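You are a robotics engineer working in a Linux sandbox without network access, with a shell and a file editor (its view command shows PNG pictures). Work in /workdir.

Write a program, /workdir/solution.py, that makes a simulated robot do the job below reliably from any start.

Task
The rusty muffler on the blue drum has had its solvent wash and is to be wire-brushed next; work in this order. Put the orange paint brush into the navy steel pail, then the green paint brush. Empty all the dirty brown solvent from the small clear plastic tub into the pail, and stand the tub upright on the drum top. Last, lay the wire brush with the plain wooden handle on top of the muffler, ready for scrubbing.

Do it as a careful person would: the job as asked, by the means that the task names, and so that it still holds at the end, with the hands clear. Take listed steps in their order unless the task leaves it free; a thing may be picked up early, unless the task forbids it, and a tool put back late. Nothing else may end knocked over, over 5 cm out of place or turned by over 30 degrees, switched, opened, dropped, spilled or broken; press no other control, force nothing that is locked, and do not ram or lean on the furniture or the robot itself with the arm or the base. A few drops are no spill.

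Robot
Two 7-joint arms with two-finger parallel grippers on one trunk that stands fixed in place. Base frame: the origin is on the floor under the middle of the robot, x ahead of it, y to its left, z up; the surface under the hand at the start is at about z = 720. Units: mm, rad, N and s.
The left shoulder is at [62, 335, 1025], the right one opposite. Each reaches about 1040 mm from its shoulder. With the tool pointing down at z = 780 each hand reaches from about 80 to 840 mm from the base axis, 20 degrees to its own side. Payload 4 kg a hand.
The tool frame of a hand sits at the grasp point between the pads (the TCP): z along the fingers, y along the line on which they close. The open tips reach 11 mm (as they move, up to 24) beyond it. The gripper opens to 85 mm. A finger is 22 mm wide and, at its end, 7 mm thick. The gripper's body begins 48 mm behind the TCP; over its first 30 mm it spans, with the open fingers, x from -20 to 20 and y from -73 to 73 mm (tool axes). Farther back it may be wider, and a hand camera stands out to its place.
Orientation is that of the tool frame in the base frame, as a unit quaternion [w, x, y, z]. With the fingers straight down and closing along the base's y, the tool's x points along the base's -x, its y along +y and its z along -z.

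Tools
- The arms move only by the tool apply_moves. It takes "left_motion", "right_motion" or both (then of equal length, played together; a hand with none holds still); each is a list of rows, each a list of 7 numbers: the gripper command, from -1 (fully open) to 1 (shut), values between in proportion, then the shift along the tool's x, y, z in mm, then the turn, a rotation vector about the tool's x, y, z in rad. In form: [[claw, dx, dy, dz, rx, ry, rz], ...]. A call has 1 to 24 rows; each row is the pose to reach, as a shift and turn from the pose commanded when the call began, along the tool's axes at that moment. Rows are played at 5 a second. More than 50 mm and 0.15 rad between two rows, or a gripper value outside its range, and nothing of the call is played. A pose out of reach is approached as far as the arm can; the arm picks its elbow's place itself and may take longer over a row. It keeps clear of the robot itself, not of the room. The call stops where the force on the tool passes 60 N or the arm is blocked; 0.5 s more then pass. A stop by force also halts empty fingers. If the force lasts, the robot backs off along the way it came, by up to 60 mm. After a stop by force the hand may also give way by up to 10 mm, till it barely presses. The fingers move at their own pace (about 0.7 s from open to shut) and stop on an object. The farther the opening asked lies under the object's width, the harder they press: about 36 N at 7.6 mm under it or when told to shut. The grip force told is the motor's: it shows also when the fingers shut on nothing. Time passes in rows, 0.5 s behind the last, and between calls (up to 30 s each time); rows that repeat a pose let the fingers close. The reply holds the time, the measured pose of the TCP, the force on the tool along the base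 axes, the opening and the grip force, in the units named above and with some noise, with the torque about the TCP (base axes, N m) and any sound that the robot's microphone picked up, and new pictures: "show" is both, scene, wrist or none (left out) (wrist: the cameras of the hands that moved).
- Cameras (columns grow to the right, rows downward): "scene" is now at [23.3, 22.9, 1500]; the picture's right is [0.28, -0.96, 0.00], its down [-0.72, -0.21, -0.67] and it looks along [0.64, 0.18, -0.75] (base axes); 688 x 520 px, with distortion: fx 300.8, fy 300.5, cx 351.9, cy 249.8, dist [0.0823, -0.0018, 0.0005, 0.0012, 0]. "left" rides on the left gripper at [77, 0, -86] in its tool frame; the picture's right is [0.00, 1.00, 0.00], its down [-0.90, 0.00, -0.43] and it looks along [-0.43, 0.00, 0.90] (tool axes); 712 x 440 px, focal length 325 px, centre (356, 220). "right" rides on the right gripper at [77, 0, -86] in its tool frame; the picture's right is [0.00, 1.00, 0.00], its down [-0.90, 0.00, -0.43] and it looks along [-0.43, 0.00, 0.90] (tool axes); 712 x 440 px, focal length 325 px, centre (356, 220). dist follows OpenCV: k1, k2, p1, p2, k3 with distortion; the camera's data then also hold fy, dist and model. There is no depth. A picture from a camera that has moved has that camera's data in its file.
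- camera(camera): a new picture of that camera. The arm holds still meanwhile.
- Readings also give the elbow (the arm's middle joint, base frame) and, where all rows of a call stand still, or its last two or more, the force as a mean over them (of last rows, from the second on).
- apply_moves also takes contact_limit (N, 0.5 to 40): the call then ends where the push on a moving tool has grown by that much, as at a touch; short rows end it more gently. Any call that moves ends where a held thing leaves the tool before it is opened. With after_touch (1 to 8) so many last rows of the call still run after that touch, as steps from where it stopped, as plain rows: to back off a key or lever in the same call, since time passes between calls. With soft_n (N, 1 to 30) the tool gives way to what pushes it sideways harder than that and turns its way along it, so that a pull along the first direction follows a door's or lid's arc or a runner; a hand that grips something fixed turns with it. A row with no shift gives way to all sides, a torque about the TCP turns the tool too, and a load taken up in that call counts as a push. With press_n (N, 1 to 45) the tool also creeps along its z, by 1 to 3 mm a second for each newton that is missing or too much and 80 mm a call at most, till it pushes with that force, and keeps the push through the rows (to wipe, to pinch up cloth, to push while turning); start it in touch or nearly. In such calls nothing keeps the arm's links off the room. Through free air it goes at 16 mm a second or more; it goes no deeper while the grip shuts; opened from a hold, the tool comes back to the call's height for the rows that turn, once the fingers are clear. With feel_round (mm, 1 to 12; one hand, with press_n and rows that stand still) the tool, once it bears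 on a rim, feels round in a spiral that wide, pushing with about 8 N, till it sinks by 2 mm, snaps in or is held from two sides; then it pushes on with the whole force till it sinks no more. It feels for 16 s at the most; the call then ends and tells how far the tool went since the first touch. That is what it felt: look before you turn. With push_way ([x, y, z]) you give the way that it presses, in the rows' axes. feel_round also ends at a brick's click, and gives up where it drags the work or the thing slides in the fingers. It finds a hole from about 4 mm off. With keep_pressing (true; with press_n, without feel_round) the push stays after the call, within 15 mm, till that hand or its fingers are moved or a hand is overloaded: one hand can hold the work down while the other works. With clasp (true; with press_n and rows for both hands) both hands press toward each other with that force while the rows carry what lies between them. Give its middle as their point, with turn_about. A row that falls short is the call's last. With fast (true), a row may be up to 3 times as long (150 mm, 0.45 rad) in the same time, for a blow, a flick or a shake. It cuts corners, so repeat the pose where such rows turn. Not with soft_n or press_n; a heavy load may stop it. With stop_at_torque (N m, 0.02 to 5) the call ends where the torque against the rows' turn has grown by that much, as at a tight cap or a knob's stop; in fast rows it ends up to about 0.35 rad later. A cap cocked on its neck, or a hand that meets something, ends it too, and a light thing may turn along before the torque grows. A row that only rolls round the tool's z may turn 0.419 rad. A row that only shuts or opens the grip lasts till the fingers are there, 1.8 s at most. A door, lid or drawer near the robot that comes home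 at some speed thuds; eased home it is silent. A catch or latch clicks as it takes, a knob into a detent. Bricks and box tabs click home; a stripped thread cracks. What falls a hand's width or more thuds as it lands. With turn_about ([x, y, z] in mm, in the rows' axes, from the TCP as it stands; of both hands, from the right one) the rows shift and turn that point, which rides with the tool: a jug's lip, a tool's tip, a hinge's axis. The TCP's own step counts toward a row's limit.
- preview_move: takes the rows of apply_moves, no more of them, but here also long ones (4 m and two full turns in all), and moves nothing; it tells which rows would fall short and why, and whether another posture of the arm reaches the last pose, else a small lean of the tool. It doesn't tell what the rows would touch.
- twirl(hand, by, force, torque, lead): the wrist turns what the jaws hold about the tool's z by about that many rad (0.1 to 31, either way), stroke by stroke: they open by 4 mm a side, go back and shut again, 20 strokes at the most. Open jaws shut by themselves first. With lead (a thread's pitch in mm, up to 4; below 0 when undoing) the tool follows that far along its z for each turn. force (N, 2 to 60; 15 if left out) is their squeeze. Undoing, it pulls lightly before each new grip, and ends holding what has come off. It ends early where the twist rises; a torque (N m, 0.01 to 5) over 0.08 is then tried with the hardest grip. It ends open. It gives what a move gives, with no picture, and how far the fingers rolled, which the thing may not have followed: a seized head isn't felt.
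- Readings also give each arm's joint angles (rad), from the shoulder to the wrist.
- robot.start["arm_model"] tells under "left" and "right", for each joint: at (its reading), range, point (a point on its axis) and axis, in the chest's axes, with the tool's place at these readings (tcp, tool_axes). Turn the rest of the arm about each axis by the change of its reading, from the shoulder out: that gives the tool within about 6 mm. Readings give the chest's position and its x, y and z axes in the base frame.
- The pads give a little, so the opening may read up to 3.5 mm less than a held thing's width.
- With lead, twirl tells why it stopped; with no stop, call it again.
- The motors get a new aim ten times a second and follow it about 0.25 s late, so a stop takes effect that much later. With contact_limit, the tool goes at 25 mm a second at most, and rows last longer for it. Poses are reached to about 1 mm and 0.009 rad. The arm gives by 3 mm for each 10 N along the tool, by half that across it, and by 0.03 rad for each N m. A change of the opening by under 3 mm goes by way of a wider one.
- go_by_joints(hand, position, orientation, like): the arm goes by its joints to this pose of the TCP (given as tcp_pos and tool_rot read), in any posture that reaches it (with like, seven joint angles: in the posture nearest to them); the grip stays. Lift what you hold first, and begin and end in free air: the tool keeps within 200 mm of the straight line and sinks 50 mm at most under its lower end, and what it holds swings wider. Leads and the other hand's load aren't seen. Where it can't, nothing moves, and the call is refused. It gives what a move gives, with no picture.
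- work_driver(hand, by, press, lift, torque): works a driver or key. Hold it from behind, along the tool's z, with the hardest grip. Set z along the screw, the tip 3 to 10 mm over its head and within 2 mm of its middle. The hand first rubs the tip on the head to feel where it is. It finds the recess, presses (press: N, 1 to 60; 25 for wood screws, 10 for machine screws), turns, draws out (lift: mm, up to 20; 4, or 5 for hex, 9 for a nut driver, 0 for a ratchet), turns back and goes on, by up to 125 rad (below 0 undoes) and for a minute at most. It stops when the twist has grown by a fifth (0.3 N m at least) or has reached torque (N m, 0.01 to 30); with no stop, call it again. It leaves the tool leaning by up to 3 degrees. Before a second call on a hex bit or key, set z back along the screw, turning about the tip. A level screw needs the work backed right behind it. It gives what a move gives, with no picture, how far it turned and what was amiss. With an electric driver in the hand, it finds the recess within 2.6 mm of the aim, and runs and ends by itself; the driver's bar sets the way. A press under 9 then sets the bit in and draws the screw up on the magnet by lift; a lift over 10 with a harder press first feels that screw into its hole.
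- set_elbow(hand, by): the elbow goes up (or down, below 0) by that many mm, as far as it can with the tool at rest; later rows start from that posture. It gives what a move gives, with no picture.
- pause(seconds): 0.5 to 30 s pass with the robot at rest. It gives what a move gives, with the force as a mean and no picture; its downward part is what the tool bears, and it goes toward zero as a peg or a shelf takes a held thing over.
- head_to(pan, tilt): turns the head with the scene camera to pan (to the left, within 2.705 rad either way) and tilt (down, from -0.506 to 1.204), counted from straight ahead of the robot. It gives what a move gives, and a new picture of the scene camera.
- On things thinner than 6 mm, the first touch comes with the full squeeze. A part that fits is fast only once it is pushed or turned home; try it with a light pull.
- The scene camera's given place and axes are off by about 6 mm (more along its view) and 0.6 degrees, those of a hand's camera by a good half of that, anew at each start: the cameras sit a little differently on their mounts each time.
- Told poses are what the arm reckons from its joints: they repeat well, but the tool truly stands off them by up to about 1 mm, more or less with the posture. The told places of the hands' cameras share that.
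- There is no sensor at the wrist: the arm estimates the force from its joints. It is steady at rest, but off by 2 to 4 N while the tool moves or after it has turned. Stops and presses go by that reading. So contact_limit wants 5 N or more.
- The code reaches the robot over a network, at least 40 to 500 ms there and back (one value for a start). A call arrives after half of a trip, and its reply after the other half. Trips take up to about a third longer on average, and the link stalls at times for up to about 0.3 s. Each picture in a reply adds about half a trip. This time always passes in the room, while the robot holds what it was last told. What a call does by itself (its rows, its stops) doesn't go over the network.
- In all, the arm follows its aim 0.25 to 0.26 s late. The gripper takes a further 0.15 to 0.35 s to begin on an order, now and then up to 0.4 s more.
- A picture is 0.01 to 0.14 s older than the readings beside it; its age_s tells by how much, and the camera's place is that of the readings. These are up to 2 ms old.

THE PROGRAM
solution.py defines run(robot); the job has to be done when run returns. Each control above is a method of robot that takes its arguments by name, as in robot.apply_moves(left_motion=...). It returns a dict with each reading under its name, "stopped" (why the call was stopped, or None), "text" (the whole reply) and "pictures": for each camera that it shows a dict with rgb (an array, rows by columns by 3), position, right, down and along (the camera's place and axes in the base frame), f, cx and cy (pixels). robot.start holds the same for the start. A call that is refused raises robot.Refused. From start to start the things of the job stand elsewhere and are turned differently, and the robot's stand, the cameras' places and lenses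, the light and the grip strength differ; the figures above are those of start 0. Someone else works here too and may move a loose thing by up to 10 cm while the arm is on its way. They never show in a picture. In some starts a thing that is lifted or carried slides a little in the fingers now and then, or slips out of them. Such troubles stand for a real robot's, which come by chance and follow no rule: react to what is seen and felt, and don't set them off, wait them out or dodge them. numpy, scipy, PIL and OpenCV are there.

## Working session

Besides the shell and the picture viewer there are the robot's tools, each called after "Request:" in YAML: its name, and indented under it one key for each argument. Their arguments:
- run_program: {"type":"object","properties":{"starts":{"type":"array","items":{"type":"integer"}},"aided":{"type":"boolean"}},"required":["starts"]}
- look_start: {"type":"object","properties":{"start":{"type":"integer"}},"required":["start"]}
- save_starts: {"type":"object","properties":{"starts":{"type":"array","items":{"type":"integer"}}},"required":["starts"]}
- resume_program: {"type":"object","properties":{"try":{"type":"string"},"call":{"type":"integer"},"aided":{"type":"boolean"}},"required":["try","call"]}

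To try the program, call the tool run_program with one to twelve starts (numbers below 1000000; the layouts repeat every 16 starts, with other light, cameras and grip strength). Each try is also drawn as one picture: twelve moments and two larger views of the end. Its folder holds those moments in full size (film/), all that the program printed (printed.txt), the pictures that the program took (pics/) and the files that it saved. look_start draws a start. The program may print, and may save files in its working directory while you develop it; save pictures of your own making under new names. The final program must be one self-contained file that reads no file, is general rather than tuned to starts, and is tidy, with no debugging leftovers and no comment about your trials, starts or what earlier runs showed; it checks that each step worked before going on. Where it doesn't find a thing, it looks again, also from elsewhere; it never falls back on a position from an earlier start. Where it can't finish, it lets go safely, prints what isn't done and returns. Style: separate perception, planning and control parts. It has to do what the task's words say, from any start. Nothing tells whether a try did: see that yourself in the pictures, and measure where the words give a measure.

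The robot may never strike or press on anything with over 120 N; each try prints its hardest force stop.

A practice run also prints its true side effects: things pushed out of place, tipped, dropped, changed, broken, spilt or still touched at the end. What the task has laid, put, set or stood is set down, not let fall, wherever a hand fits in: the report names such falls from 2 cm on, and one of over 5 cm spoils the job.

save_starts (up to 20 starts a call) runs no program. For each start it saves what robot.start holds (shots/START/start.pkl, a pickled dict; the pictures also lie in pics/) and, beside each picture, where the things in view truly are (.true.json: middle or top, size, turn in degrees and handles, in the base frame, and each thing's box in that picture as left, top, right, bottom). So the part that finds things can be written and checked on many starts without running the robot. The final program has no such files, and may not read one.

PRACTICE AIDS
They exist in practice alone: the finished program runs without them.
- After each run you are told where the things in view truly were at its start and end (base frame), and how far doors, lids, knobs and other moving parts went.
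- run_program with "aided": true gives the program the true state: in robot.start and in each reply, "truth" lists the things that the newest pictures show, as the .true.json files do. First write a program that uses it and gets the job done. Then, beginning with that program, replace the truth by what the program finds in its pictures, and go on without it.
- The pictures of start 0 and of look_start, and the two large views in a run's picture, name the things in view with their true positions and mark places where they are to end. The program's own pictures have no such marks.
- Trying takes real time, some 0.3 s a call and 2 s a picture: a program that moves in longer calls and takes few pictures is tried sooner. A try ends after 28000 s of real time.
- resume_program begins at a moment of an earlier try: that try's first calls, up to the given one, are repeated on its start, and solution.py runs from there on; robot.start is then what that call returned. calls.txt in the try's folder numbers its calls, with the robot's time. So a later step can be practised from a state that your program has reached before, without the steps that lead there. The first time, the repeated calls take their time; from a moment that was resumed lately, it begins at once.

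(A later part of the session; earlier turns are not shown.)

```bash
cd /workdir && wc -l src/*.py && grep -n "OUTLINES" -A8 src/2_perception.py | head -80 && cat dev/build.sh
```

```text
  188 src/1_geometry.py
  322 src/2_perception.py
  510 src/3_planning.py
  162 src/4_control.py
  378 src/5_job.py
 1560 total
114:OUTLINES = {
115-    ORANGE: Outline(ORANGE.name, profile_edges(ORANGE.profile, 2, 4),
116-                    lambda r, g, b: np.maximum(np.minimum(r - b, 2 * (r - g)), 0.04),
117-                    0.06, 3.5, BENCH_Z + BRUSH_HALF_THICKNESS, BENCH_AREA),
118-    GREEN: Outline(GREEN.name, profile_edges(GREEN.profile, 2, 5),
119-                   lambda r, g, b: np.maximum(1.3 * (g - np.maximum(r, b)), 0.04),
120-                   0.06, 3.5, BENCH_Z + BRUSH_HALF_THICKNESS, BENCH_AREA),
121-}
122-PAIL = Outline("pail", band_edges(circle(PAIL_INNER), circle(PAIL_OUTER), 20), lambda r, g, b: np.log(r ** 1.5 / b),
--
137:WIRE_OUTLINES = WIRE_BRUSH, WIRE_BRUSH_ON_SIDE
138-MUFFLER = Outline("muffler", muffler_edges(), lambda r, g, b: np.log(r * b / g ** 2),
139-                  0.05, 8.0, BENCH_Z + MUFFLER_HALF[2], DRUM_AREA, slack=8, enough=0.68)
140-
141-SEARCH_CELL = 3.0
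142-
143-
144-def search(view, outline, area, z):
145-    """The few level poses at which the outline matches the picture best."""
--
241:    for outline in WIRE_OUTLINES:
242-        pose = locate(view, outline, guess)
243-        if pose is not None:
244-            return outline, pose
245-    return None, None
246-
247-
248-def triangulated(views, poses):
249-    """The pose of a long thing with its true height and slope, from where it seems to lie in two views."""
--
261:    coloured = (np.nan_to_num(view.shade(OUTLINES[brush].colour)) > 0.13).astype(float)
262-    cell = 2.0
263-    grid = np.array([(x, y, -30) for x, y in product(np.arange(-PAIL_INNER, PAIL_INNER, cell), repeat=2)
264-                     if np.hypot(x, y) < PAIL_INNER - 8])
265-    if np.nansum(view.sample(coloured, carry(pail, grid))) * cell ** 2 < 350:
266-        return None
267:    handle = carry(brush.rest(), OUTLINES[brush].edges[:, :3] * [1, 0.5, 0])
268-    return max(range(0, 360, 3),
269-               key=lambda heading: np.nansum(view.sample(coloured, carry(pail @ turn(z=heading), handle))))
270-
271-
272-def bench_texture(view, grid):
273-    """The fine pattern of the bench at the points of a grid, evened out in contrast; NaN where it is out of sight."""
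274-    grey = view.sample(view.shade(brightness), grid).astype(np.float32)
275-    fine = grey - cv2.blur(cv2.patchNaNs(grey.copy(), 0), (11, 11))
#!/bin/bash
cd /workdir; cat src/*.py > solution.py; [ "$1" = clean ] || cat dev/trace.py >> solution.py; python3 -m py_compile solution.py && wc -l solution.py
```

```bash
cd /workdir && cat src/1_geometry.py src/2_perception.py
```

```text
"""Puts the paint brushes into the pail, empties the tub into it and lays the wire brush on the muffler.

Lengths are in mm and angles in degrees (joint angles in rad). A pose is a 4 x 4 matrix in the
base frame, and a grasp is the tool's pose in the frame of the thing that it holds.
"""
from contextlib import suppress
from dataclasses import dataclass, field
from functools import partial
from itertools import combinations, islice, product

import cv2
import numpy as np
from scipy.ndimage import map_coordinates
from scipy.optimize import least_squares
from scipy.spatial.transform import Rotation


class Failure(Exception):
    """A step can't be finished."""


class Setback(Failure):
    """An attempt went wrong, and another one may work."""


# ======================================================================================
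# Geometry
# ======================================================================================

def shift(x=0.0, y=0.0, z=0.0):
    pose = np.eye(4)
    pose[:3, 3] = x, y, z
    return pose


def turn(x=0.0, y=0.0, z=0.0):
    """The pose that turns by the rotation vector (x, y, z)."""
    pose = np.eye(4)
    pose[:3, :3] = cv2.Rodrigues(np.radians([x, y, z]))[0]
    return pose


def inverse(pose):
    return np.linalg.inv(pose)


def carry(pose, points):
    """Takes points (n, 3) out of the frame of a pose, or of each of a stack of poses."""
    return np.asarray(points, float) @ np.swapaxes(pose[..., :3, :3], -1, -2) + pose[..., None, :3, 3]


def bearing(vector):
    return np.degrees(np.arctan2(vector[1], vector[0]))


def yaw_of(pose):
    return bearing(pose[:, 0])


def slope_of(pose):
    """How steeply the x axis points down."""
    return np.degrees(np.arctan2(-pose[2, 0], np.hypot(*pose[:2, 0])))


def stands_upright(pose):
    return pose[2, 2] > np.cos(np.radians(4))


def wrapped(angle, period=360.0):
    """The same angle, within half a period of zero."""
    return (angle + period / 2) % period - period / 2


def apart(a, b):
    """The distance and the angle between two poses, or two stacks of poses."""
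    cosine = (np.sum(a[..., :3, :3] * b[..., :3, :3], axis=(-1, -2)) - 1) / 2
    return np.linalg.norm(a[..., :3, 3] - b[..., :3, 3], axis=-1), np.degrees(np.arccos(np.clip(cosine, -1, 1)))


def close_to(a, b, distance, angle):
    gap, twist = apart(a, b)
    return gap <= distance and twist <= angle


def blend(a, b, share):
    """The pose, or stack of poses, that lies this share of the straight way from a to b."""
    twist = Rotation.from_matrix(np.swapaxes(a[..., :3, :3], -1, -2) @ b[..., :3, :3]).as_rotvec()
    pose = a + share * (b - a)
    pose[..., :3, :3] = a[..., :3, :3] @ Rotation.from_rotvec(share * twist).as_matrix()
    return pose


def at_height(pose, z):
    return shift(z=z - pose[2, 3]) @ pose


def circle(radius, count=48):
    angles = np.linspace(0, 2 * np.pi, count, endpoint=False)
    return np.c_[radius * np.cos(angles), radius * np.sin(angles), np.zeros(count)]


def rectangle(half_x, half_y, z=0.0):
    return np.array([[half_x, -half_y, z], [half_x, half_y, z], [-half_x, half_y, z], [-half_x, -half_y, z]])


# ======================================================================================
# The things and the hand
# ======================================================================================

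BENCH_Z = 720.0                 # the drum's top is level with the bench
BENCH_AREA = (200, 720, -380, 680)
DRUM_AREA = (550, 1250, -400, 500)
BENCH_CORNER = (-640.0, -250.0)         # from the drum's middle to a point just inside the bench's near right corner

# The frames of the pail and of the drum lie in the middle of their rims.
PAIL_RIM_Z, PAIL_DEPTH = 869.0, 147.0
PAIL_INNER, PAIL_OUTER = 92.0, 100.0
DRUM_RIM_Z = 733.0
DRUM_INNER, DRUM_OUTER = 277.0, 293.0

# The tub's frame lies in the middle of its foot, with x along its length.
TUB_FOOT, TUB_RIM = (78.0, 46.5), (82.5, 51.0)
TUB_RIM_Z, SOLVENT_DEPTH, TUB_TAPER = 56.5, 8.0, 7.0

# The muffler's frame lies in the middle of its box, with x away from the bent pipe.
MUFFLER_HALF, MUFFLER_TOP = (93.0, 103.0, 34.5), 29.0
MUFFLER_PIPE = np.array([[-100, 3, 12], [-160, -3, 12], [-190, 12, 12], [-204, 45, 13],
                         [-198, 80, 14], [-170, 110, 15], [-50, 147, 18], [100, 194, 20]], float)  # x, y, radius

# The wire brush's frame lies in the middle of its wood, with x toward its head. A profile is (x, half width).
WIRE_BALANCE = 33.0
WIRE_TOP_PROFILE = ((-120, 8), (-113, 13), (-70, 13.5), (-35, 12), (0, 15), (115, 15), (121, 10))
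WIRE_SIDE_PROFILE = ((-120, 6), (-113, 7), (115, 7), (121, 6))


@dataclass(frozen=True)
class PaintBrush:
    """Its frame lies in the middle of the handle's neck, with x toward the bristles."""
    name: str
    profile: tuple              # (x, half width) along the coloured handle
    belly: float                # x of the handle's thickest part
    foot: float                 # x of the bristles' end

    def over_floor(self, off_wall, lift, slope):
        """Its pose in the pail's frame, with the bristles' end this far off the wall and the floor."""
        return (shift(PAIL_INNER - off_wall, 0, lift - PAIL_DEPTH) @ turn(y=slope)
                @ shift(-self.foot, 0, BRUSH_HALF_THICKNESS))

    def rest(self):
        """Its pose when it spans the pail, with the handle on the wall or the rim. There it has no room to slide."""
        play = 5
        span = 2 * (PAIL_INNER - play)
        slope = min(np.arccos(span / (self.foot - self.profile[0][0])), np.arctan2(PAIL_DEPTH + 4, span))
        return self.over_floor(play, 1, np.degrees(slope))

    def half_width(self, x):
        return float(np.interp(x, *np.array(self.profile).T))

    def spheres(self):
        return np.array([(x, side * (self.half_width(x) - 7), 0, 7)
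                         for x in np.linspace(self.profile[0][0] + 7, self.foot - 7, 18) for side in (-1, 0, 1)])


BRUSH_HALF_THICKNESS = 6.0
ORANGE = PaintBrush("orange paint brush", ((-80.5, 2), (-73, 7), (-58, 11), (-42, 12), (-10, 8), (12, 8), (24, 14.5),
                                           (38, 15)), -42.0, 107.0)
GREEN = PaintBrush("green paint brush", ((-115.5, 2.5), (-105, 8), (-85, 12.5), (-55, 14), (-5, 9.5), (18, 9.5),
                                         (42, 23), (59, 23.5)), -55.0, 127.0)

FINGER_HALF_WIDTH = 11.0
PINCH_DEPTH = 23.5              # how far the nearly shut fingers reach beyond the TCP
CAMERA_MOUNT = shift(77, 0, -86) @ turn(y=-25.5) @ turn(z=90)


def finger_reach(opening):
    """How far the fingertips reach beyond the TCP."""
    return float(np.interp(opening, (0, 30, 50, 70, 85), (24, 23, 20.5, 16, 11)))


def hand_spheres(opening):
    """Spheres (x, y, z, radius) that cover the fingers, the camera and the wrist, in the tool frame."""
    half = opening / 2
    side = np.array([[0, half + 2, finger_reach(opening) - 11, 12], [0, half + 5, -10, 13], [0, half + 10, -32, 19],
                     [0, half / 2 + 30, -57, 28], [0, 42, -80, 33], [55, 22, -165, 32]])
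    middle = [[0, 0, -75, 30], [0, 0, -110, 42], [80, 0, -95, 26]] + [[0, 0, -z, 48] for z in (160, 210, 260, 310)]
    return np.vstack([side, side * [1, -1, 1, 1], middle])


# ======================================================================================
# Perception
# ======================================================================================

class View:
    """A picture with its camera. Give a hand's opening, and its fingers are masked out."""

    def __init__(self, picture, correction=np.eye(4), opening=None):
        self.told = np.eye(4)
        self.told[:3] = np.array([picture[key] for key in ("right", "down", "along", "position")], float).T
        self.pose = self.told @ correction
        self.focal = np.array([picture["f"], picture.get("fy", picture["f"])])
        self.centre = np.array([picture["cx"], picture["cy"]]) - 0.5
        self.distortion = picture.get("dist", np.zeros(5))
        self.rgb = np.asarray(picture["rgb"], np.uint8)
        self.smooth = (cv2.GaussianBlur(self.rgb.astype(np.float32), (0, 0), 0.8) + 10) / 255
        self.free = np.ones(self.rgb.shape[:2], np.uint8)
        if opening is not None:
            self._mask_fingers(opening)

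    def _mask_fingers(self, opening):
        half, reach = opening / 2, finger_reach(opening)
        boxes = [((-11, 11), (half, half + 8), (reach - 38, reach)),
                 ((-19, 19), (half, half + 24), (-48, reach - 38)),
                 ((-20, 20), (half, 73), (-75, reach - 58)),
                 ((-20, 20), (0, 73), (-75, -50))]
        tool = self.told @ inverse(CAMERA_MOUNT)
        for box, side in product(boxes, (1, -1)):
            corners = self.pixels(carry(tool, np.array(list(product(*box))) * [1, side, 1]))
            cv2.fillConvexPoly(self.free, cv2.convexHull(corners.astype(np.int32)), 0)
        self.free = cv2.erode(self.free, np.ones((21, 21), np.uint8))

    def pixels(self, points):
        local = (points - self.pose[:3, 3]) @ self.pose[:3, :3]
        x, y = np.moveaxis(np.clip(local[..., :2] / np.maximum(local[..., 2:], 1e-6), -3, 3), -1, 0)
        k1, k2, p1, p2, k3 = self.distortion
        r = x * x + y * y
        radial = 1 + r * (k1 + r * (k2 + r * k3))
        bent = [x * radial + 2 * p1 * x * y + p2 * (r + 2 * x * x), y * radial + 2 * p2 * x * y + p1 * (r + 2 * y * y)]
        return np.stack(bent, -1) * self.focal + self.centre

    def shade(self, colour):
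        """How much each pixel has of a colour, which is a function of red, green and blue."""
        return np.where(self.free > 0, colour(*np.moveaxis(self.smooth, -1, 0)), np.nan)

    def sample(self, image, points):
        """The image's values where these points show; NaN where they are out of sight."""
        return map_coordinates(image, np.moveaxis(self.pixels(points), -1, 0)[::-1], order=1, cval=np.nan)

    def pixel_size(self, point):
        return np.linalg.norm(point - self.pose[:3, 3]) / self.focal[0]


def edges(corners, spacing, closed=True):
    """Points and normals (n, 6) along a line of corners; the thing's colour lies to its left."""
    corners = np.asarray(corners, float)
    found = []
    for a, b in zip(corners, np.roll(corners, -1, 0) if closed else corners[1:]):
        length = np.linalg.norm((b - a)[:2])
        count = max(1, round(length / spacing))
        normal = np.array([b[1] - a[1], a[0] - b[0], 0]) / length
        found += [np.r_[a + (b - a) * (k + 0.5) / count, normal] for k in range(count)]
    return np.array(found)


def profile_edges(profile, z, spacing):
    return edges([(x, -w, z) for x, w in profile] + [(x, w, z) for x, w in profile[::-1]], spacing)


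def stick_edges(profile):
    """The edges of a long, plain thing. They lie closer at its ends, which alone tell where it lies lengthwise."""
    ends = [edges([(x, -np.sign(x) * width, 0), (x, np.sign(x) * width, 0)], 3, closed=False)
            for x, width in (profile[0], profile[-1])]
    return np.vstack([profile_edges(profile, 0, 6), *ends])


def band_edges(inner, outer, spacing):
    return np.vstack([edges(outer, spacing), edges(inner[::-1], spacing)])


def muffler_edges():
    line = MUFFLER_PIPE * [1, 1, 0]
    right = np.cross(np.gradient(line, axis=0), [0, 0, 1])
    right *= MUFFLER_PIPE[:, 2:] / np.linalg.norm(right, axis=1, keepdims=True)
    return np.vstack([edges(rectangle(*MUFFLER_HALF[:2]), 14), edges(line + right, 18, closed=False),
                      edges((line - right)[::-1], 18, closed=False)])


@dataclass(frozen=True, eq=False, repr=False)
class Outline:
    """How a thing is known: by edges across which a colour drops."""
    name: str
    edges: np.ndarray
    colour: object
    contrast: float             # the least drop that counts as an edge
    depth: float                # how far to either side of an edge the colour is taken
    z: float                    # the height of its frame as it stands
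    area: tuple                 # where to search: x from, x to, y from, y to
    period: float = 360.0       # it looks the same after this turn; 0 if it is round
    slack: float = 2.5          # how far an edge may lie off the outline
    enough: float = 0.8         # the share of the edges in sight that has to be there
    flank: float = 0.0          # the height of its sides, which show from aslant
    leans: tuple = ()           # how it may lean, as poses in the frame that it has when level


def brightness(r, g, b):
    return np.log(r * g * b) / 3


def pale_wood(r, g, b):
    return np.log(r * g / b ** 1.3)


OUTLINES = {
    ORANGE: Outline(ORANGE.name, profile_edges(ORANGE.profile, 2, 4),
                    lambda r, g, b: np.maximum(np.minimum(r - b, 2 * (r - g)), 0.04),
                    0.06, 3.5, BENCH_Z + BRUSH_HALF_THICKNESS, BENCH_AREA),
    GREEN: Outline(GREEN.name, profile_edges(GREEN.profile, 2, 5),
                   lambda r, g, b: np.maximum(1.3 * (g - np.maximum(r, b)), 0.04),
                   0.06, 3.5, BENCH_Z + BRUSH_HALF_THICKNESS, BENCH_AREA),
}
PAIL = Outline("pail", band_edges(circle(PAIL_INNER), circle(PAIL_OUTER), 20), lambda r, g, b: np.log(r ** 1.5 / b),
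               0.12, 3.0, PAIL_RIM_Z, BENCH_AREA, period=0, enough=0.6)
DRUM = Outline("drum", band_edges(circle(DRUM_INNER), circle(DRUM_OUTER), 50), lambda r, g, b: np.log(b / r),
               0.12, 6.0, DRUM_RIM_Z, DRUM_AREA, period=0, slack=5, enough=0.4)
SOLVENT = Outline("tub of solvent", edges(rectangle(*TUB_FOOT, SOLVENT_DEPTH), 6),
                  lambda r, g, b: np.log(r ** 0.5 / g / b),
                  0.28, 3.5, BENCH_Z, DRUM_AREA, period=180, slack=3.5, enough=0.62)
TUB = Outline("tub", band_edges(rectangle(*np.add(TUB_RIM, 0.5), TUB_RIM_Z),
                                rectangle(*np.add(TUB_RIM, 5.5), TUB_RIM_Z), 8), brightness,
              0.03, 2.0, BENCH_Z, DRUM_AREA, period=180, slack=1.5, enough=0.55,
              leans=tuple(shift(z=TUB_RIM_Z + 8) @ turn(x=roll) @ shift(z=-TUB_RIM_Z) for roll in (-10, 10)))
WIRE_BRUSH = Outline("wire brush", stick_edges(WIRE_TOP_PROFILE), pale_wood,
                     0.18, 4.0, BENCH_Z + 28, DRUM_AREA, enough=0.72, flank=9)
WIRE_BRUSH_ON_SIDE = Outline("toppled wire brush", stick_edges(WIRE_SIDE_PROFILE), pale_wood,
                             0.18, 4.0, BENCH_Z + 15, DRUM_AREA, period=180, enough=0.72, flank=16)
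WIRE_OUTLINES = WIRE_BRUSH, WIRE_BRUSH_ON_SIDE
MUFFLER = Outline("muffler", muffler_edges(), lambda r, g, b: np.log(r * b / g ** 2),
                  0.05, 8.0, BENCH_Z + MUFFLER_HALF[2], DRUM_AREA, slack=8, enough=0.68)

SEARCH_CELL = 3.0


def search(view, outline, area, z):
    """The few level poses at which the outline matches the picture best."""
    points, normals = outline.edges[:, :3], outline.edges[:, 3:]
    size = np.linalg.norm(points[:, :2], axis=1).max()
    depth = max(outline.depth, SEARCH_CELL)
    border = int((size + depth) / SEARCH_CELL) + 2
    xs, ys = (low + SEARCH_CELL * np.arange(-border, (high - low) // SEARCH_CELL + border)
              for low, high in (area[:2], area[2:]))
    plane = np.stack(np.broadcast_arrays(xs[:, None], ys[None], z + points[:, 2].mean()), -1)
    top = view.sample(view.shade(outline.colour), plane).astype(np.float32) / (2 * outline.contrast)
    rows, columns = len(xs) - 2 * border, len(ys) - 2 * border
    peaks = []
    for yaw in np.arange(0, outline.period or 1, np.degrees(2.5 * depth / size)):
        cells = [np.rint(carry(turn(z=yaw), points + side * depth * normals)[:, :2] / SEARCH_CELL).astype(int) + border
                 for side in (-1, 1)]
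        score = np.zeros((rows, columns), np.float32)
        for (i, j), (k, m) in zip(*cells):
            drop = top[i:i + rows, j:j + columns] - top[k:k + rows, m:m + columns]
            score += np.clip(cv2.patchNaNs(drop, 0), -1, 1)
        i, j = np.unravel_index(score.argmax(), score.shape)
        peaks.append((score[i, j], shift(xs[i + border], ys[j + border], z) @ turn(z=yaw)))
    best = []
    for _, pose in sorted(peaks, key=lambda peak: -peak[0]):
        if not any(close_to(pose, other, 20, 20) for other in best):
            best.append(pose)
    return best[:3]


def fit(view, outline, pose, reach=8.0):
    """Shifts and turns the outline in its plane, onto the picture's edges.

    Gives its pose, the share of its edges that are in sight and the share that are there.
    """
    image = view.shade(outline.colour)
    points, normals = outline.edges[:, :3], outline.edges[:, 3:]
    facing_away = np.sum((points - carry(inverse(pose), view.pose[None, :3, 3])) * normals, axis=1)
    points = points + np.outer(np.sign(facing_away), [0, 0, outline.flank / 2])
    tangents = np.cross([0, 0, 1], normals)
    pixel = view.pixel_size(pose[:3, 3])
    slack = outline.slack + 0.7 * pixel
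    stride = max(outline.depth, 2.2 * pixel) / 8
    kernel = np.sin(np.linspace(-np.pi, np.pi, 25))
    kernel /= np.abs(kernel).sum() / 2
    for span in (slack + reach, slack + reach, slack + reach / 2, 2 * slack, 2 * slack):
        count = int(span / stride) + 1
        offsets = stride * np.arange(-count - 12, count + 13)
        across = view.sample(image, carry(pose, points[:, None] + offsets[:, None] * normals[:, None]))
        drops = -np.lib.stride_tricks.sliding_window_view(across, len(kernel), axis=1) @ kernel
        in_sight = np.isfinite(drops[:, count])
        drops = np.nan_to_num(drops, nan=-1.0)
        miss = stride * (drops.argmax(1) - count)
        strong = in_sight & (drops.max(1) > outline.contrast)
        sheets = np.cross(tangents, points - carry(inverse(pose), view.pose[None, :3, 3]))
        sheets /= np.linalg.norm(sheets, axis=1, keepdims=True)
        errors = miss * np.sum(sheets * normals, axis=1)
        slopes = np.c_[sheets[:, :2], np.radians(np.cross(points, sheets)[:, 2])]
        step = np.zeros(3)
        for scale in (span, span / 2, span / 4, slack / 2):
            weighted = slopes.T * strong / (1 + ((errors - slopes @ step) / scale) ** 2)
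            step = np.linalg.solve(weighted @ slopes + 0.3 * np.eye(3), weighted @ errors)
        pose = pose @ shift(*step[:2]) @ turn(z=step[2])
    return pose, in_sight.mean(), np.mean(strong & (np.abs(miss) <= slack))


def locate(view, outline, guess=None, least_in_sight=0.6, possible=lambda pose: True):
    """The pose of a thing, or None.

    With a guess, it is sought nearby at that height and slope, and another place has to match clearly better.
    """
    def matches(poses, bonus=0.0):
        fits = [fit(view, outline, pose) for pose in poses]
        return [(there - 0.5 * in_sight + bonus, pose) for pose, in_sight, there in fits
                if in_sight >= least_in_sight and there >= outline.enough * in_sight and possible(pose)]

    def like_guess(pose):
        flipped = outline.period == 180 and abs(wrapped(yaw_of(pose) - yaw_of(guess))) > 90
        return pose @ turn(z=180 * flipped) @ turn(y=slope_of(guess))

    if guess is None:
        found = matches(search(view, outline, outline.area, outline.z))
    else:
        x, y, z = guess[:3, 3]
        area = x - 130, x + 130, y - 130, y + 130
        nearby = [like_guess(pose) for pose in search(view, outline, area, outline.z if outline.leans else z)]
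        found = (matches([guess], bonus=0.1) + matches(nearby)
                 + matches([pose @ lean for pose, lean in product(nearby, outline.leans)], bonus=-0.03))
    return max(found, key=lambda match: match[0])[1] if found else None


def holds_solvent(view, tub):
    """Whether brown solvent shows in the tub at this pose."""
    _, in_sight, there = fit(view, SOLVENT, tub)
    return there > SOLVENT.enough * in_sight


def locate_wire_brush(view, guess):
    """The outline that the wire brush shows and its pose, or two Nones."""
    for outline in WIRE_OUTLINES:
        pose = locate(view, outline, guess)
        if pose is not None:
            return outline, pose
    return None, None


def triangulated(views, poses):
    """The pose of a long thing with its true height and slope, from where it seems to lie in two views."""
    eyes = np.array([view.pose[:3, 3] for view in views])
    sheets = np.array([np.cross(pose[:3, 0], pose[:3, 3] - eye) for pose, eye in zip(poses, eyes)])
    along, middle = poses[0][:3, 0], poses[0][:3, 3]
    middle, ahead = (np.linalg.solve([*sheets, along], [*np.sum(sheets * eyes, axis=1), along @ middle + step])
                     for step in (0, 1))
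    axis = (ahead - middle) / np.linalg.norm(ahead - middle)
    return shift(*middle) @ turn(z=bearing(axis)) @ turn(y=-np.degrees(np.arcsin(axis[2])))


def heading_in_pail(view, brush, pail):
    """Which way the bristles of a brush in the pail point, or None if its handle doesn't show in there."""
    coloured = (np.nan_to_num(view.shade(OUTLINES[brush].colour)) > 0.13).astype(float)
    cell = 2.0
    grid = np.array([(x, y, -30) for x, y in product(np.arange(-PAIL_INNER, PAIL_INNER, cell), repeat=2)
                     if np.hypot(x, y) < PAIL_INNER - 8])
    if np.nansum(view.sample(coloured, carry(pail, grid))) * cell ** 2 < 350:
        return None
    handle = carry(brush.rest(), OUTLINES[brush].edges[:, :3] * [1, 0.5, 0])
    return max(range(0, 360, 3),
               key=lambda heading: np.nansum(view.sample(coloured, carry(pail @ turn(z=heading), handle))))


def bench_texture(view, grid):
    """The fine pattern of the bench at the points of a grid, evened out in contrast; NaN where it is out of sight."""
    grey = view.sample(view.shade(brightness), grid).astype(np.float32)
    fine = grey - cv2.blur(cv2.patchNaNs(grey.copy(), 0), (11, 11))
    fine[cv2.dilate(np.isnan(grey).astype(np.uint8), np.ones((11, 11), np.uint8)) > 0] = np.nan
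    return np.tanh(fine / 0.05)


def bench_matches(views):
    """For patches of the bench that show in two views: both cameras' poses, and the rays in their own axes."""
    cell, half, reach = 1.5, 14, 14
    xs, ys = np.arange(*BENCH_AREA[:2], cell), np.arange(*BENCH_AREA[2:], cell)
    grid = np.stack(np.broadcast_arrays(xs[:, None], ys[None], BENCH_Z), -1)
    border = half + reach
    places = list(product(*(range(border, len(axis) - border, half) for axis in (xs, ys))))
    poses, rays = [], []
    for (a, first), (b, second) in combinations([(view, bench_texture(view, grid)) for view in views], 2):
        for i, j in places:
            patch = np.s_[i - half:i + half + 1, j - half:j + half + 1]
            if np.isnan(first[patch] + second[patch]).any():
                continue
            window = np.nan_to_num(second[i - border:i + border + 1, j - border:j + border + 1])
            likeness = cv2.matchTemplate(window, first[patch], cv2.TM_CCOEFF_NORMED)
            k, m = np.unravel_index(likeness.argmax(), likeness.shape)
            if likeness[k, m] > 0.5 and 0 < min(k, m) and max(k, m) < 2 * reach:
                before, peak, after = np.array([likeness[k - 1:k + 2, m], likeness[k, m - 1:m + 2]]).T
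                offset = np.array([k, m]) - reach + (after - before) / (4 * peak - 2 * (before + after) + 1e-9)
                poses.append([a.pose, b.pose])
                rays.append([carry(inverse(a.pose), [grid[i, j]]),
                             carry(inverse(b.pose), [grid[i, j] + np.r_[cell * offset, 0]])])
    return np.reshape(poses, (-1, 2, 4, 4)), np.reshape(rays, (-1, 2, 3))


def mount_correction(views):
    """How a hand's camera sits off its told pose, or None: rays to the same patch have to meet on the bench."""
    def misses(change):
        cameras = poses @ shift(*change[:3]) @ turn(*change[3:])
        ways = np.einsum("nkij,nkj->nki", cameras[..., :3, :3], rays)
        hits = cameras[..., :2, 3] + ways[..., :2] * (BENCH_Z - cameras[..., 2, 3:]) / ways[..., 2:]
        return np.r_[np.diff(hits, axis=1).ravel(), change / usual]

    poses, rays = bench_matches(views)
    if len(poses) < 40:
        return None
    usual = np.array([4, 4, 4, 0.4, 0.4, 0.4])
    change = np.zeros(6)
    for scale in (4, 1.5, 0.5):
        change = least_squares(misses, change, x_scale=usual, loss="cauchy", f_scale=scale).x
    return shift(*change[:3]) @ turn(*change[3:])
```

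```bash
cd /workdir && cat src/3_planning.py
```

```text
# ======================================================================================
# Planning
# ======================================================================================

SAFE_Z = 1030.0                 # an empty hand may swing freely at this height


class Arm:
    """An arm's kinematics, for stacks of joint angles (n, 7)."""
    LEVER = 300.0               # weighs lengths against angles

    def __init__(self, start, side):
        model = start["arm_model"][side]
        chest = shift(*start["chest position"])
        chest[:3, :3] = np.transpose(start["chest axes"])
        self.side = side
        self.home = np.array(model["at"])
        self.low, self.high = np.transpose(model["range"])
        self.points = carry(chest, model["point"])
        self.axes = np.array(model["axis"]) @ chest[:3, :3].T
        self.axes /= np.linalg.norm(self.axes, axis=1, keepdims=True)
        self.crosses = [np.cross(np.eye(3), axis) for axis in self.axes]
        self.tool = chest @ shift(*model["tcp"])
        self.tool[:3, :3] = Rotation.from_matrix(chest[:3, :3] @ np.transpose(model["tool_axes"])).as_matrix()
        self.shoulder = self.points[1]

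    def bearing_to(self, pose):
        return bearing(pose[:3, 3] - self.shoulder)

    def forward(self, joints):
        """The tool's poses, and the joints' points and axes."""
        rotation, offset = np.tile(np.eye(3), (len(joints), 1, 1)), np.zeros((len(joints), 3))
        points, axes = [], []
        for point, axis, cross, angle in zip(self.points, self.axes, self.crosses, (joints - self.home).T):
            points.append(rotation @ point + offset)
            axes.append(rotation @ axis)
            angle = angle[:, None, None]
            rotation = rotation @ (np.eye(3) + np.sin(angle) * cross + (1 - np.cos(angle)) * (cross @ cross))
            offset = points[-1] - rotation @ point
        moved = np.tile(np.eye(4), (len(joints), 1, 1))
        moved[:, :3, :3], moved[:, :3, 3] = rotation, offset
        return moved @ self.tool, np.stack(points, 1), np.stack(axes, 1)

    def toward(self, joints, goals, rounds):
        """Goes toward the goals by the least joint motion, as the real arm does."""
        for _ in range(rounds):
            tool, points, axes = self.forward(joints)
            twist = Rotation.from_matrix(goals[..., :3, :3] @ np.swapaxes(tool[:, :3, :3], 1, 2)).as_rotvec()
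            error = np.c_[(goals[..., :3, 3] - tool[:, :3, 3]) / self.LEVER, twist]
            slopes = np.concatenate([np.cross(axes, tool[:, None, :3, 3] - points) / self.LEVER, axes], 2)
            step = (slopes @ np.linalg.solve(np.swapaxes(slopes, 1, 2) @ slopes + 5e-4 * np.eye(6), error[..., None]))
            joints = joints + step[..., 0] / np.maximum(1, 2 * np.abs(step).max(1))
        return joints

    def strain(self, joints, goals):
        """How awkward postures are; infinite where they miss the goal, pass a limit or crowd the robot."""
        tool, points, _ = self.forward(joints)
        gap, twist = apart(tool, goals)
        margin = np.minimum(joints - self.low, self.high - joints).min(1)
        elbow, wrist = points[:, 3], points[:, 5]
        parts = np.stack([elbow, (elbow + wrist) / 2, wrist, (wrist + tool[:, :3, 3]) / 2, tool[:, :3, 3]], 1)
        posts = np.array([[0, 0], self.shoulder[:2] * [1, -1]])         # the trunk and the other shoulder
        room = np.linalg.norm(parts[:, :, None, :2] - posts, axis=-1).min((1, 2))
        strain = (np.maximum(0, 1 - margin / 0.6) ** 2 * 3 + np.maximum(0, 300 - room) / 100
                  + np.maximum(0, 1150 - elbow[:, 2]) / 100 + np.maximum(0, 0.3 - np.abs(joints[:, 5])))
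        possible = (gap < 3) & (twist < 1) & (margin > 0.08) & (room > 190) & (elbow[:, 2] > 980)
        return np.where(possible, strain, np.inf)

    def postures(self, goal, count=5):
        """Some unlike, easy postures that reach the goal."""
        joints = np.random.default_rng(0).uniform(self.low, self.high, (80, 7)) * [0.4, 0.6, 0.4, 1, 0.4, 1, 1]
        joints = wrapped(self.toward(joints, goal, 25), 2 * np.pi)
        costs = self.strain(joints, goal) + 0.2 * np.abs(joints[:, [0, 2, 4]]).sum(1)
        chosen = []
        for index in np.argsort(costs)[:np.isfinite(costs).sum()]:
            if all(np.abs(joints[index] - other).max() > 0.5 for other in chosen):
                chosen.append(joints[index])
        return chosen[:count]

    def path_costs(self, joints, paths):
        """What it takes to follow paths (n, k, 4, 4) from these postures; infinite where the arm can't."""
        joints = np.array(joints, float)
        worst, travel = np.zeros(len(joints)), np.zeros(len(joints))
        for a, b in zip(np.swapaxes(paths, 0, 1), np.swapaxes(paths, 0, 1)[1:]):
            gap, twist = apart(a, b)
            steps = int(max(gap.max() / 50, twist.max() / 10)) + 1
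            for step in range(1, steps + 1):
                live = np.isfinite(worst)
                if not live.any():
                    return worst
                goals = blend(a[live], b[live], step / steps)
                reached = self.toward(joints[live], goals, 3)
                travel[live] += np.abs(reached - joints[live]).max(1)
                worst[live] = np.maximum(worst[live], self.strain(reached, goals))
                joints[live] = reached
        return worst + 0.05 * travel


@dataclass
class Option:
    """One way to do a step: the tool's path, how little it is liked, and what the step needs to know of it."""
    arm: Arm
    path: list
    cost: float = 0.0
    choice: object = None
    joints: np.ndarray = field(default=None, repr=False)      # the posture to begin in


def cheapest(options):
    """Of options that have their first postures, the best that the arms can follow, or None."""
    best, least = None, np.inf
    for arm in dict.fromkeys(option.arm for option in options):
        own = [option for option in options if option.arm is arm]
        costs = arm.path_costs([option.joints for option in own], np.array([option.path for option in own]))
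        costs += [option.cost for option in own]
        if costs.min() < least:
            best, least = own[costs.argmin()], costs.min()
    return best


def best_from_here(options, pose, joints):
    """The best of the options for an arm that stands at this pose, or None."""
    best = cheapest([Option(option.arm, [pose] + option.path, option.cost, option, joints) for option in options])
    return best and best.choice


def best_from_any_posture(options):
    """The best of the options, with the posture to begin it in, or None."""
    postures, placed = {}, []
    for option in options:
        key = option.arm, option.path[0].tobytes()
        if key not in postures:
            postures[key] = option.arm.postures(option.path[0])
        placed += [Option(option.arm, option.path, option.cost + 0.05 * rank, option.choice, joints)
                   for rank, joints in enumerate(postures[key])]
    return cheapest(placed)


def avoiding(options, grips):
    """The options, with those liked less that would grip as one of these grips did."""
    for option, grip in product(options, grips):
        option.cost += 2 * any(close_to(pose, grip, 20, 30) for pose in option.path[:3])
    return options


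def pointing(yaw, pitch):
    """The tool pointing down with its camera toward a bearing; the pitch swings the fingers that way."""
    return turn(z=yaw) @ turn(y=-pitch) @ turn(x=180)


def fingertips(yaw, pitch):
    """The tool pointing so, with the tips of its nearly shut fingers standing on the origin."""
    corner_drop = FINGER_HALF_WIDTH * abs(np.sin(np.radians(pitch)))
    return shift(z=corner_drop) @ pointing(yaw, pitch) @ shift(z=-PINCH_DEPTH)


def viewpoint(point, yaw, pitch, distance):
    """The tool's pose from which its camera sees a point in the part of the picture that the fingers leave free."""
    sight = CAMERA_MOUNT @ turn(x=12) @ shift(z=distance)
    return shift(*point) @ pointing(yaw, pitch) @ shift(*-sight[:3, 3])


def view_options(arm, point, distance, yaws):
    options = []
    for yaw, pitch in product(yaws, (15, 0, 30, 42, 54)):
        pose = viewpoint(point, yaw, pitch, distance)
        options.append(Option(arm, [at_height(pose, max(SAFE_Z, pose[2, 3])), pose], abs(pitch - 15) / 30))
    return options


def orbit_options(arm, tool, thing):
    """Moves that turn the tool about a thing's x axis, for a second look at it; the nearer the robot the better."""
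    poses = [thing @ turn(x=angle) @ inverse(thing) @ tool for angle in (-24, 24, -16, 16)]
    return [Option(arm, [pose], np.linalg.norm(pose[:2, 3]) / 50) for pose in poses]


def placed(pose, spheres):
    """Takes spheres (x, y, z, radius) out of the frame of a pose."""
    return np.c_[carry(pose, spheres[:, :3]), spheres[:, 3]]


def gap_between(spheres, others):
    if not len(others):
        return np.inf
    distances = np.linalg.norm(spheres[:, None, :3] - others[:, :3], axis=-1)
    return (distances - spheres[:, 3:] - others[:, 3]).min()


def gap_to_wall(spheres, rim, inner, outer):
    """The gap between spheres and the round wall under a rim."""
    half = (outer - inner) / 2
    local = spheres[:, :3] - rim[:3, 3]
    beside = np.maximum(np.abs(np.linalg.norm(local[:, :2], axis=1) - inner - half) - half, 0)
    return (np.hypot(beside, np.maximum(local[:, 2] - 2, 0)) - spheres[:, 3]).min()


def crowding(gap, liked=20.0):
    """The cost of a gap: 0 if it is as wide as liked, 1 at a touch."""
    return max(0.0, 1 - gap / liked)


def muffler_spheres():
    half_x, half_y, radius = MUFFLER_HALF
    box = [(x * (half_x - radius), y * (half_y - radius), 0, radius + 3)
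           for x, y in product(np.linspace(-1, 1, 5), repeat=2)]
    pipe = np.vstack([np.linspace(a, b, 5) for a, b in zip(MUFFLER_PIPE, MUFFLER_PIPE[1:])])
    return np.vstack([box, np.insert(pipe, 2, 0, axis=1)])


def tub_spheres():
    points = np.vstack([edges(rectangle(*TUB_FOOT, 4), 15), edges(rectangle(*TUB_RIM, TUB_RIM_Z / 2), 15),
                        edges(rectangle(*TUB_RIM, TUB_RIM_Z), 15)])[:, :3]
    return np.c_[points, np.full(len(points), 3.0)]


TUB_SPHERES = tub_spheres()
SHAPES = {MUFFLER: muffler_spheres(), TUB: TUB_SPHERES,
          WIRE_BRUSH: np.array([(x, 0, -6, 15) for x in np.linspace(-105, 105, 15)]),
          **{outline: brush.spheres() for brush, outline in OUTLINES.items()}}


def pick_path(grip):
    return [at_height(backed_off(grip, 150), SAFE_Z), backed_off(grip, 110), grip]


def backed_off(grip, distance):
    """The pose above a grip, and part of the way back along the fingers."""
    return shift(*(grip[:3, 2] * [-0.8, -0.8, 0] + [0, 0, 1]) * distance) @ grip


def delivery(arm, lead, target, finish, cost=0.0):
    """The option to take a held thing along the lead and then through poses given in a target's frame."""
    return Option(arm, lead + [target @ pose for pose in finish], cost, finish)


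# ---- Paint brushes

BRUSH_OPENING, BRUSH_RELEASE = 40.0, 34.0
BRUSH_LIFT = 40.0
BRUSH_CARRY_Z = PAIL_RIM_Z + 70
BRUSH_DESCENT = ((22, PAIL_DEPTH + 35, 42), (16, 90, 40), (11, 25, 32))      # off the wall, off the floor, least slope


@dataclass
class Bench:
    """What is in the way on the bench."""
    pail: np.ndarray
    drum: np.ndarray
    around: np.ndarray          # the spheres of the other things

    def gap_to_pail(self, spheres):
        return gap_to_wall(spheres, self.pail, 0, PAIL_OUTER)

    def gap(self, spheres):
        return min(self.gap_to_pail(spheres), gap_to_wall(spheres, self.drum, 0, DRUM_OUTER),
                   gap_between(spheres, self.around))

    def room_for(self, grip, opening=BRUSH_OPENING):
        """The least gap that the hand has on its way down to a grip."""
        hand = hand_spheres(opening)
        return self.gap(np.vstack([placed(backed_off(grip, distance), hand) for distance in (0, 35, 70, 110)]))

    def bears(self, spheres):
        return (spheres[:, :2] > self.drum[:2, 3] + BENCH_CORNER).all()


def brush_grasp(along=0, lean=15, camera=180):
    """Pinches the handle with the fingertips just off the bench. The hand leans toward the bearing of its camera."""
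    return shift(along, 0, 1 - BRUSH_HALF_THICKNESS) @ fingertips(camera, -lean)


def brush_finishes(brush, grasp, inside):
    """Ways (cost, tool's poses) into the pail: steeply down, bristles first, then flatter till the brush spans it.

    They keep clear of the wall and of the spheres inside; all is in the pail's frame.
    """
    descent = [brush.over_floor(off_wall, lift, max(slope, slope_of(brush.rest()) + 4))
               for off_wall, lift, slope in BRUSH_DESCENT] + [brush.rest()]
    swept = descent + [blend(a, b, 0.5) for a, b in zip(descent[1:], descent[2:])]
    hand = np.vstack([placed(pose @ grasp, hand_spheres(BRUSH_RELEASE)) for pose in swept])
    both = np.vstack([hand, *(placed(pose, brush.spheres()) for pose in swept)])
    finishes = []
    for heading in range(0, 360, 15):
        gaps = gap_to_wall(hand, np.eye(4), PAIL_INNER, PAIL_OUTER), gap_between(placed(turn(z=heading), both), inside)
        if min(gaps) > 0:
            finishes.append((3 * sum(map(crowding, gaps)), [turn(z=heading) @ pose @ grasp for pose in descent]))
    return finishes


def brush_carry_options(arm, pose, grasp, pail, finishes):
    """Paths from where a brush lies or is held, over the rim and down into the pail."""
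    options = []
    start = np.r_[pose[:2, 3], max(pose[2, 3], BRUSH_CARRY_Z)]
    for cost, finish in finishes:
        above = pail @ finish[0] @ inverse(grasp)
        short_way = wrapped(yaw_of(above) - yaw_of(pose))
        for swing in (short_way, short_way - np.copysign(360, short_way)):
            if abs(swing) < 250:
                lead = [shift(*start + share * (above[:3, 3] - start)) @ turn(z=yaw_of(pose) + share * swing)
                        @ turn(y=np.interp(share ** 2, (0, 1), (slope_of(pose), slope_of(above)))) @ grasp
                        for share in (0, 0.25, 0.5, 0.75)]
                options.append(delivery(arm, lead, pail, finish, cost))
    return options


def brush_pick_options(arms, brush, pose, bench, inside):
    """Whole paths from over the bench into the pail, for the grasps that leave the most room; none if it is cramped."""
    if bench.gap_to_pail(placed(pose, brush.spheres())) < 3:
        return []
    grasps = []
    for along, lean in product((0, brush.belly), (15, 25, 7, -3)):
        grasp = brush_grasp(along, lean)
        gap = bench.room_for(pose @ grasp)
        finishes = brush_finishes(brush, grasp, inside)
        if gap > 0 and finishes:
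            grasps.append((2 * crowding(gap) + abs(lean - 15) / 25 + abs(along) / 30, grasp, finishes))
    grasps.sort(key=lambda item: item[0] + min(cost for cost, _ in item[2]))
    return [Option(arm, pick_path(pose @ grasp) + way.path, cost + way.cost, grasp)
            for (cost, grasp, finishes), arm in product(grasps[:4], arms)
            for way in brush_carry_options(arm, pose, grasp, bench.pail, finishes)]


def can_take(arms, brush, pose, bench, inside):
    """Whether a hand can take a brush straight from this pose into the pail."""
    return best_from_any_posture(brush_pick_options(arms, brush, pose, bench, inside)) is not None


def free_places(arms, brush, pose, bench, inside):
    """The nearest poses (cost, pose) on the bench from which a brush can be taken with room to spare."""
    spheres = brush.spheres()
    steps = range(-120, 121, 40)
    places = []
    for x, y, swing in product(steps, steps, (0, -30, 30, -60, 60)):
        place = shift(x, y) @ pose @ turn(z=swing)
        there = placed(place, spheres)
        if bench.bears(there) and min(bench.gap(there), bench.room_for(place @ brush_grasp())) > 15:
            places.append((np.hypot(x, y) / 100 + abs(swing) / 60, place))
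    places.sort(key=lambda item: item[0])
    return list(islice(((cost, place) for cost, place in places if can_take(arms, brush, place, bench, inside)), 8))


def brush_freeing_options(arms, brush, pose, bench, inside):
    """Paths that take an awkwardly lying brush by any grasp, low over the bench to a free place."""
    spheres = brush.spheres()
    least_gap = min(0, bench.gap_to_pail(placed(pose, spheres)))
    places = free_places(arms, brush, pose, bench, inside)
    options = []
    for along, lean, camera in product((0, brush.belly), (0, 15), (0, 180)):
        grasp, opening = brush_grasp(along, lean, camera), 2 * brush.half_width(along) + 11
        gap = bench.room_for(pose @ grasp, opening)
        both = np.vstack([spheres, placed(grasp, hand_spheres(opening))])
        for cost, place in places:
            way = [shift(z=BRUSH_LIFT) @ blend(pose, place, share) for share in np.linspace(0, 1, 5)]
            passes = all(bench.gap_to_pail(placed(step, both)) >= least_gap for step in way[1:])
            if gap > -9 and passes and bench.room_for(place @ grasp) > 5:
                path = pick_path(pose @ grasp) + [way[0] @ grasp, way[-1] @ grasp, place @ grasp]
                options += [Option(arm, path, cost + 4 * crowding(gap), (grasp, opening, place)) for arm in arms]
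    return options


# ---- The tub

TUB_OPENING = 32.0
STREAM_OFF_MIDDLE = 40.0        # the brushes cross in the pail's middle
TILTS = (0, 15, 30, 42, 54, 66, 78, 90, 105)                    # the stages of pouring
FLOW_BEGINS, FLOW_ENDS = TILTS.index(30), TILTS.index(78)       # between these the tub tips slowly


@dataclass
class TubHold:
    """A way to hold the tub and to pour from it."""
    grasp: np.ndarray
    corner: np.ndarray          # the frame of the corner to pour over, with x along the held wall
    away: int                   # the sign of the turn about z that leads away from the held wall


def tub_holds():
    """Ways (cost, hold) to pinch a wall, with the hand leaning back along that wall."""
    bites = {45: 15.0, 35: 18.0, 52: 10.0}      # for each pitch, how far under the rim the TCP can get
    for quarter, side, pitch, along in product(range(4), (-1, 1), bites, (-5, -25)):
        half_x, half_y = TUB_RIM[::-1] if quarter % 2 else TUB_RIM
        frame = turn(z=90 * quarter)
        wall = shift(along, side * half_y, TUB_RIM_Z) @ turn(x=-side * TUB_TAPER)
        corner = shift(half_x - 2, -side * (half_y - 2), TUB_RIM_Z)
        yield (quarter % 2 + abs(pitch - 45) / 20 + abs(along) / 50,
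               TubHold(frame @ wall @ shift(z=-bites[pitch]) @ pointing(0, pitch), frame @ corner, -side))


def top_of(inside):
    """The height over the pail's rim that clears the spheres inside."""
    return inside[:, 2:].sum(1).max(initial=10)


def pour_finish(hold, skew, heading, top):
    """The tool's poses for each tilt, with the lip over the origin and all of the tub above the top.

    The skew is the angle between the held wall and the way that the tub tips. The fingers keep their heading.
    """
    lip = hold.corner @ turn(z=hold.away * skew)
    tool = inverse(lip) @ hold.grasp
    corners = carry(inverse(lip), np.vstack([rectangle(*TUB_FOOT), rectangle(*TUB_RIM, TUB_RIM_Z)]))
    poses = []
    for tilt in TILTS:
        lowest = carry(turn(y=tilt), corners)[:, 2].min()
        height = top + np.interp(tilt, (0, 40), (40, 24)) - lowest
        poses.append(shift(z=height) @ turn(z=heading - bearing((turn(y=tilt) @ tool)[:, 2]))
                     @ shift(x=-12) @ turn(y=tilt) @ tool)
    return poses


def pour_aims(inside, toward):
    """Places (cost, point) for the stream in the pail: the gaps between the brushes, and the side nearest the arm."""
    ring = carry(turn(z=toward + 180), circle(STREAM_OFF_MIDDLE))
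    gaps = np.array([gap_between(np.r_[point, 0][None], inside * [1, 1, 0, 1]) for point in ring])
    chosen = (gaps >= np.roll(gaps, 1)) & (gaps > np.roll(gaps, -1))
    chosen[0] = True
    return [(3 * crowding(gap, 30), point) for gap, point in zip(gaps[chosen], ring[chosen])]


def pour_options(arm, hold, pail, inside):
    """Paths that empty the tub into the pail, past the spheres inside, off which the stream could splash."""
    toward = arm.bearing_to(pail)
    aims = pour_aims(inside, toward)
    options = []
    for skew, aside in product((45, 55, 65, 72), (0, -15, 15, -30)):
        finish = pour_finish(hold, skew, toward + aside, top_of(inside))
        options += [delivery(arm, [], pail, [shift(*aim) @ pose for pose in finish], cost + ((skew - 45) / 18) ** 2)
                    for cost, aim in aims]
    return options


def tub_lift_path(grip, top):
    """Straight off the drum, then back toward the robot and up over everything."""
    return [shift(z=45) @ grip, shift(z=45) @ backed_off(grip, top - BENCH_Z)]


def tub_grip_options(arms, tub, top, around):
    """Paths that pinch a wall, with the fingers pointing away from the robot, and lift the tub."""
    options = []
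    for (cost, hold), arm in product(tub_holds(), arms):
        grip = tub @ hold.grasp
        gap = gap_between(placed(grip, hand_spheres(TUB_OPENING)), around)
        if gap > -5 and abs(wrapped(bearing(grip[:, 2]) - arm.bearing_to(grip))) < 70:
            options.append(Option(arm, pick_path(grip) + tub_lift_path(grip, top), cost + 2 * crowding(gap, 30), hold))
    return options


def room_on_drum(tub, drum):
    """The gap between the tub's foot and the drum's rim."""
    foot = carry(tub, rectangle(*TUB_FOOT)) - drum[:3, 3]
    return DRUM_INNER - np.linalg.norm(foot[:, :2], axis=1).max()


def tub_fits(tub, drum, muffler):
    """Whether the tub could stand there: on the drum, and beside the muffler."""
    beside = gap_between(placed(tub, TUB_SPHERES), placed(muffler, SHAPES[MUFFLER]))
    return min(room_on_drum(tub, drum), beside) > -20


def tub_stand_options(arm, origin, grasp, drum, around, top):
    """Paths down to the freest places on the drum near where the tub stood."""
    options = []
    for x, y in product((0, -8, 8, -20, 20, -40, 40, -70, 70, -100, 100), repeat=2):
        stand = shift(*origin[:2, 3] + (x, y), BENCH_Z) @ turn(z=yaw_of(origin))
        spheres = np.vstack([placed(stand, TUB_SPHERES), placed(stand @ grasp, hand_spheres(TUB_OPENING))])
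        gap = min(room_on_drum(stand, drum), gap_between(spheres, around))
        if gap > -8 and room_on_drum(stand, drum) > 7:
            options.append(Option(arm, tub_lift_path(stand @ grasp, top)[::-1] + [stand @ grasp],
                                  4 * crowding(gap, 16) + np.hypot(x, y) / 20, stand))
    return sorted(options, key=lambda option: option.cost)[:20]


def followed_by(options, sequels):
    """Each option joined with each of the options that a function gives for it."""
    return [Option(first.arm, first.path + second.path, first.cost + second.cost, first.choice)
            for first in options for second in sequels(first)]


# ---- The wire brush

WIRE_OPENING = 56.0
ON_MUFFLER = shift(z=MUFFLER_TOP + 20)      # where its point of balance is to lie, in the muffler's frame
WIRE_GRIP_PLACES = {WIRE_BRUSH: (42, 25, -20, -50, -70), WIRE_BRUSH_ON_SIDE: (-15, -45, -70)}


def wire_lay_options(arm, tool, grasp, muffler):
    """Paths that lay the brush level on the muffler's box."""
    brush = tool @ inverse(grasp)
    lift = max(0, (muffler @ ON_MUFFLER)[2, 3] + 55 - brush[2, 3])
    options = []
    for swing in range(-120, 121, 10):
        rest = ON_MUFFLER @ turn(z=yaw_of(brush) + swing - yaw_of(muffler)) @ shift(x=-WIRE_BALANCE)
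        options.append(delivery(arm, [shift(z=lift) @ tool], muffler, [shift(z=55) @ rest @ grasp, rest @ grasp]))
    return options


def wire_grip_options(arms, outline, brush, drum, around):
    """Grips on the wood, the nearer to the point of balance the better."""
    options = []
    for arm, along, yaw, pitch in product(arms, WIRE_GRIP_PLACES[outline], (0, 180), (45, 52, 35, 20)):
        room_below = (brush @ shift(x=along))[2, 3] - BENCH_Z - 3
        grasp = shift(along, 0, -np.clip(room_below, 10, 18)) @ fingertips(yaw, pitch)
        hand = placed(brush @ grasp, hand_spheres(WIRE_OPENING))
        gap = min(gap_between(hand, around), gap_to_wall(hand, drum, DRUM_INNER, DRUM_OUTER))
        if gap > -3:
            options.append(Option(arm, pick_path(brush @ grasp),
                                  2 * crowding(gap, 8) + abs(pitch - 45) / 25 + abs(along - 42) / 60, grasp))
    return options
```

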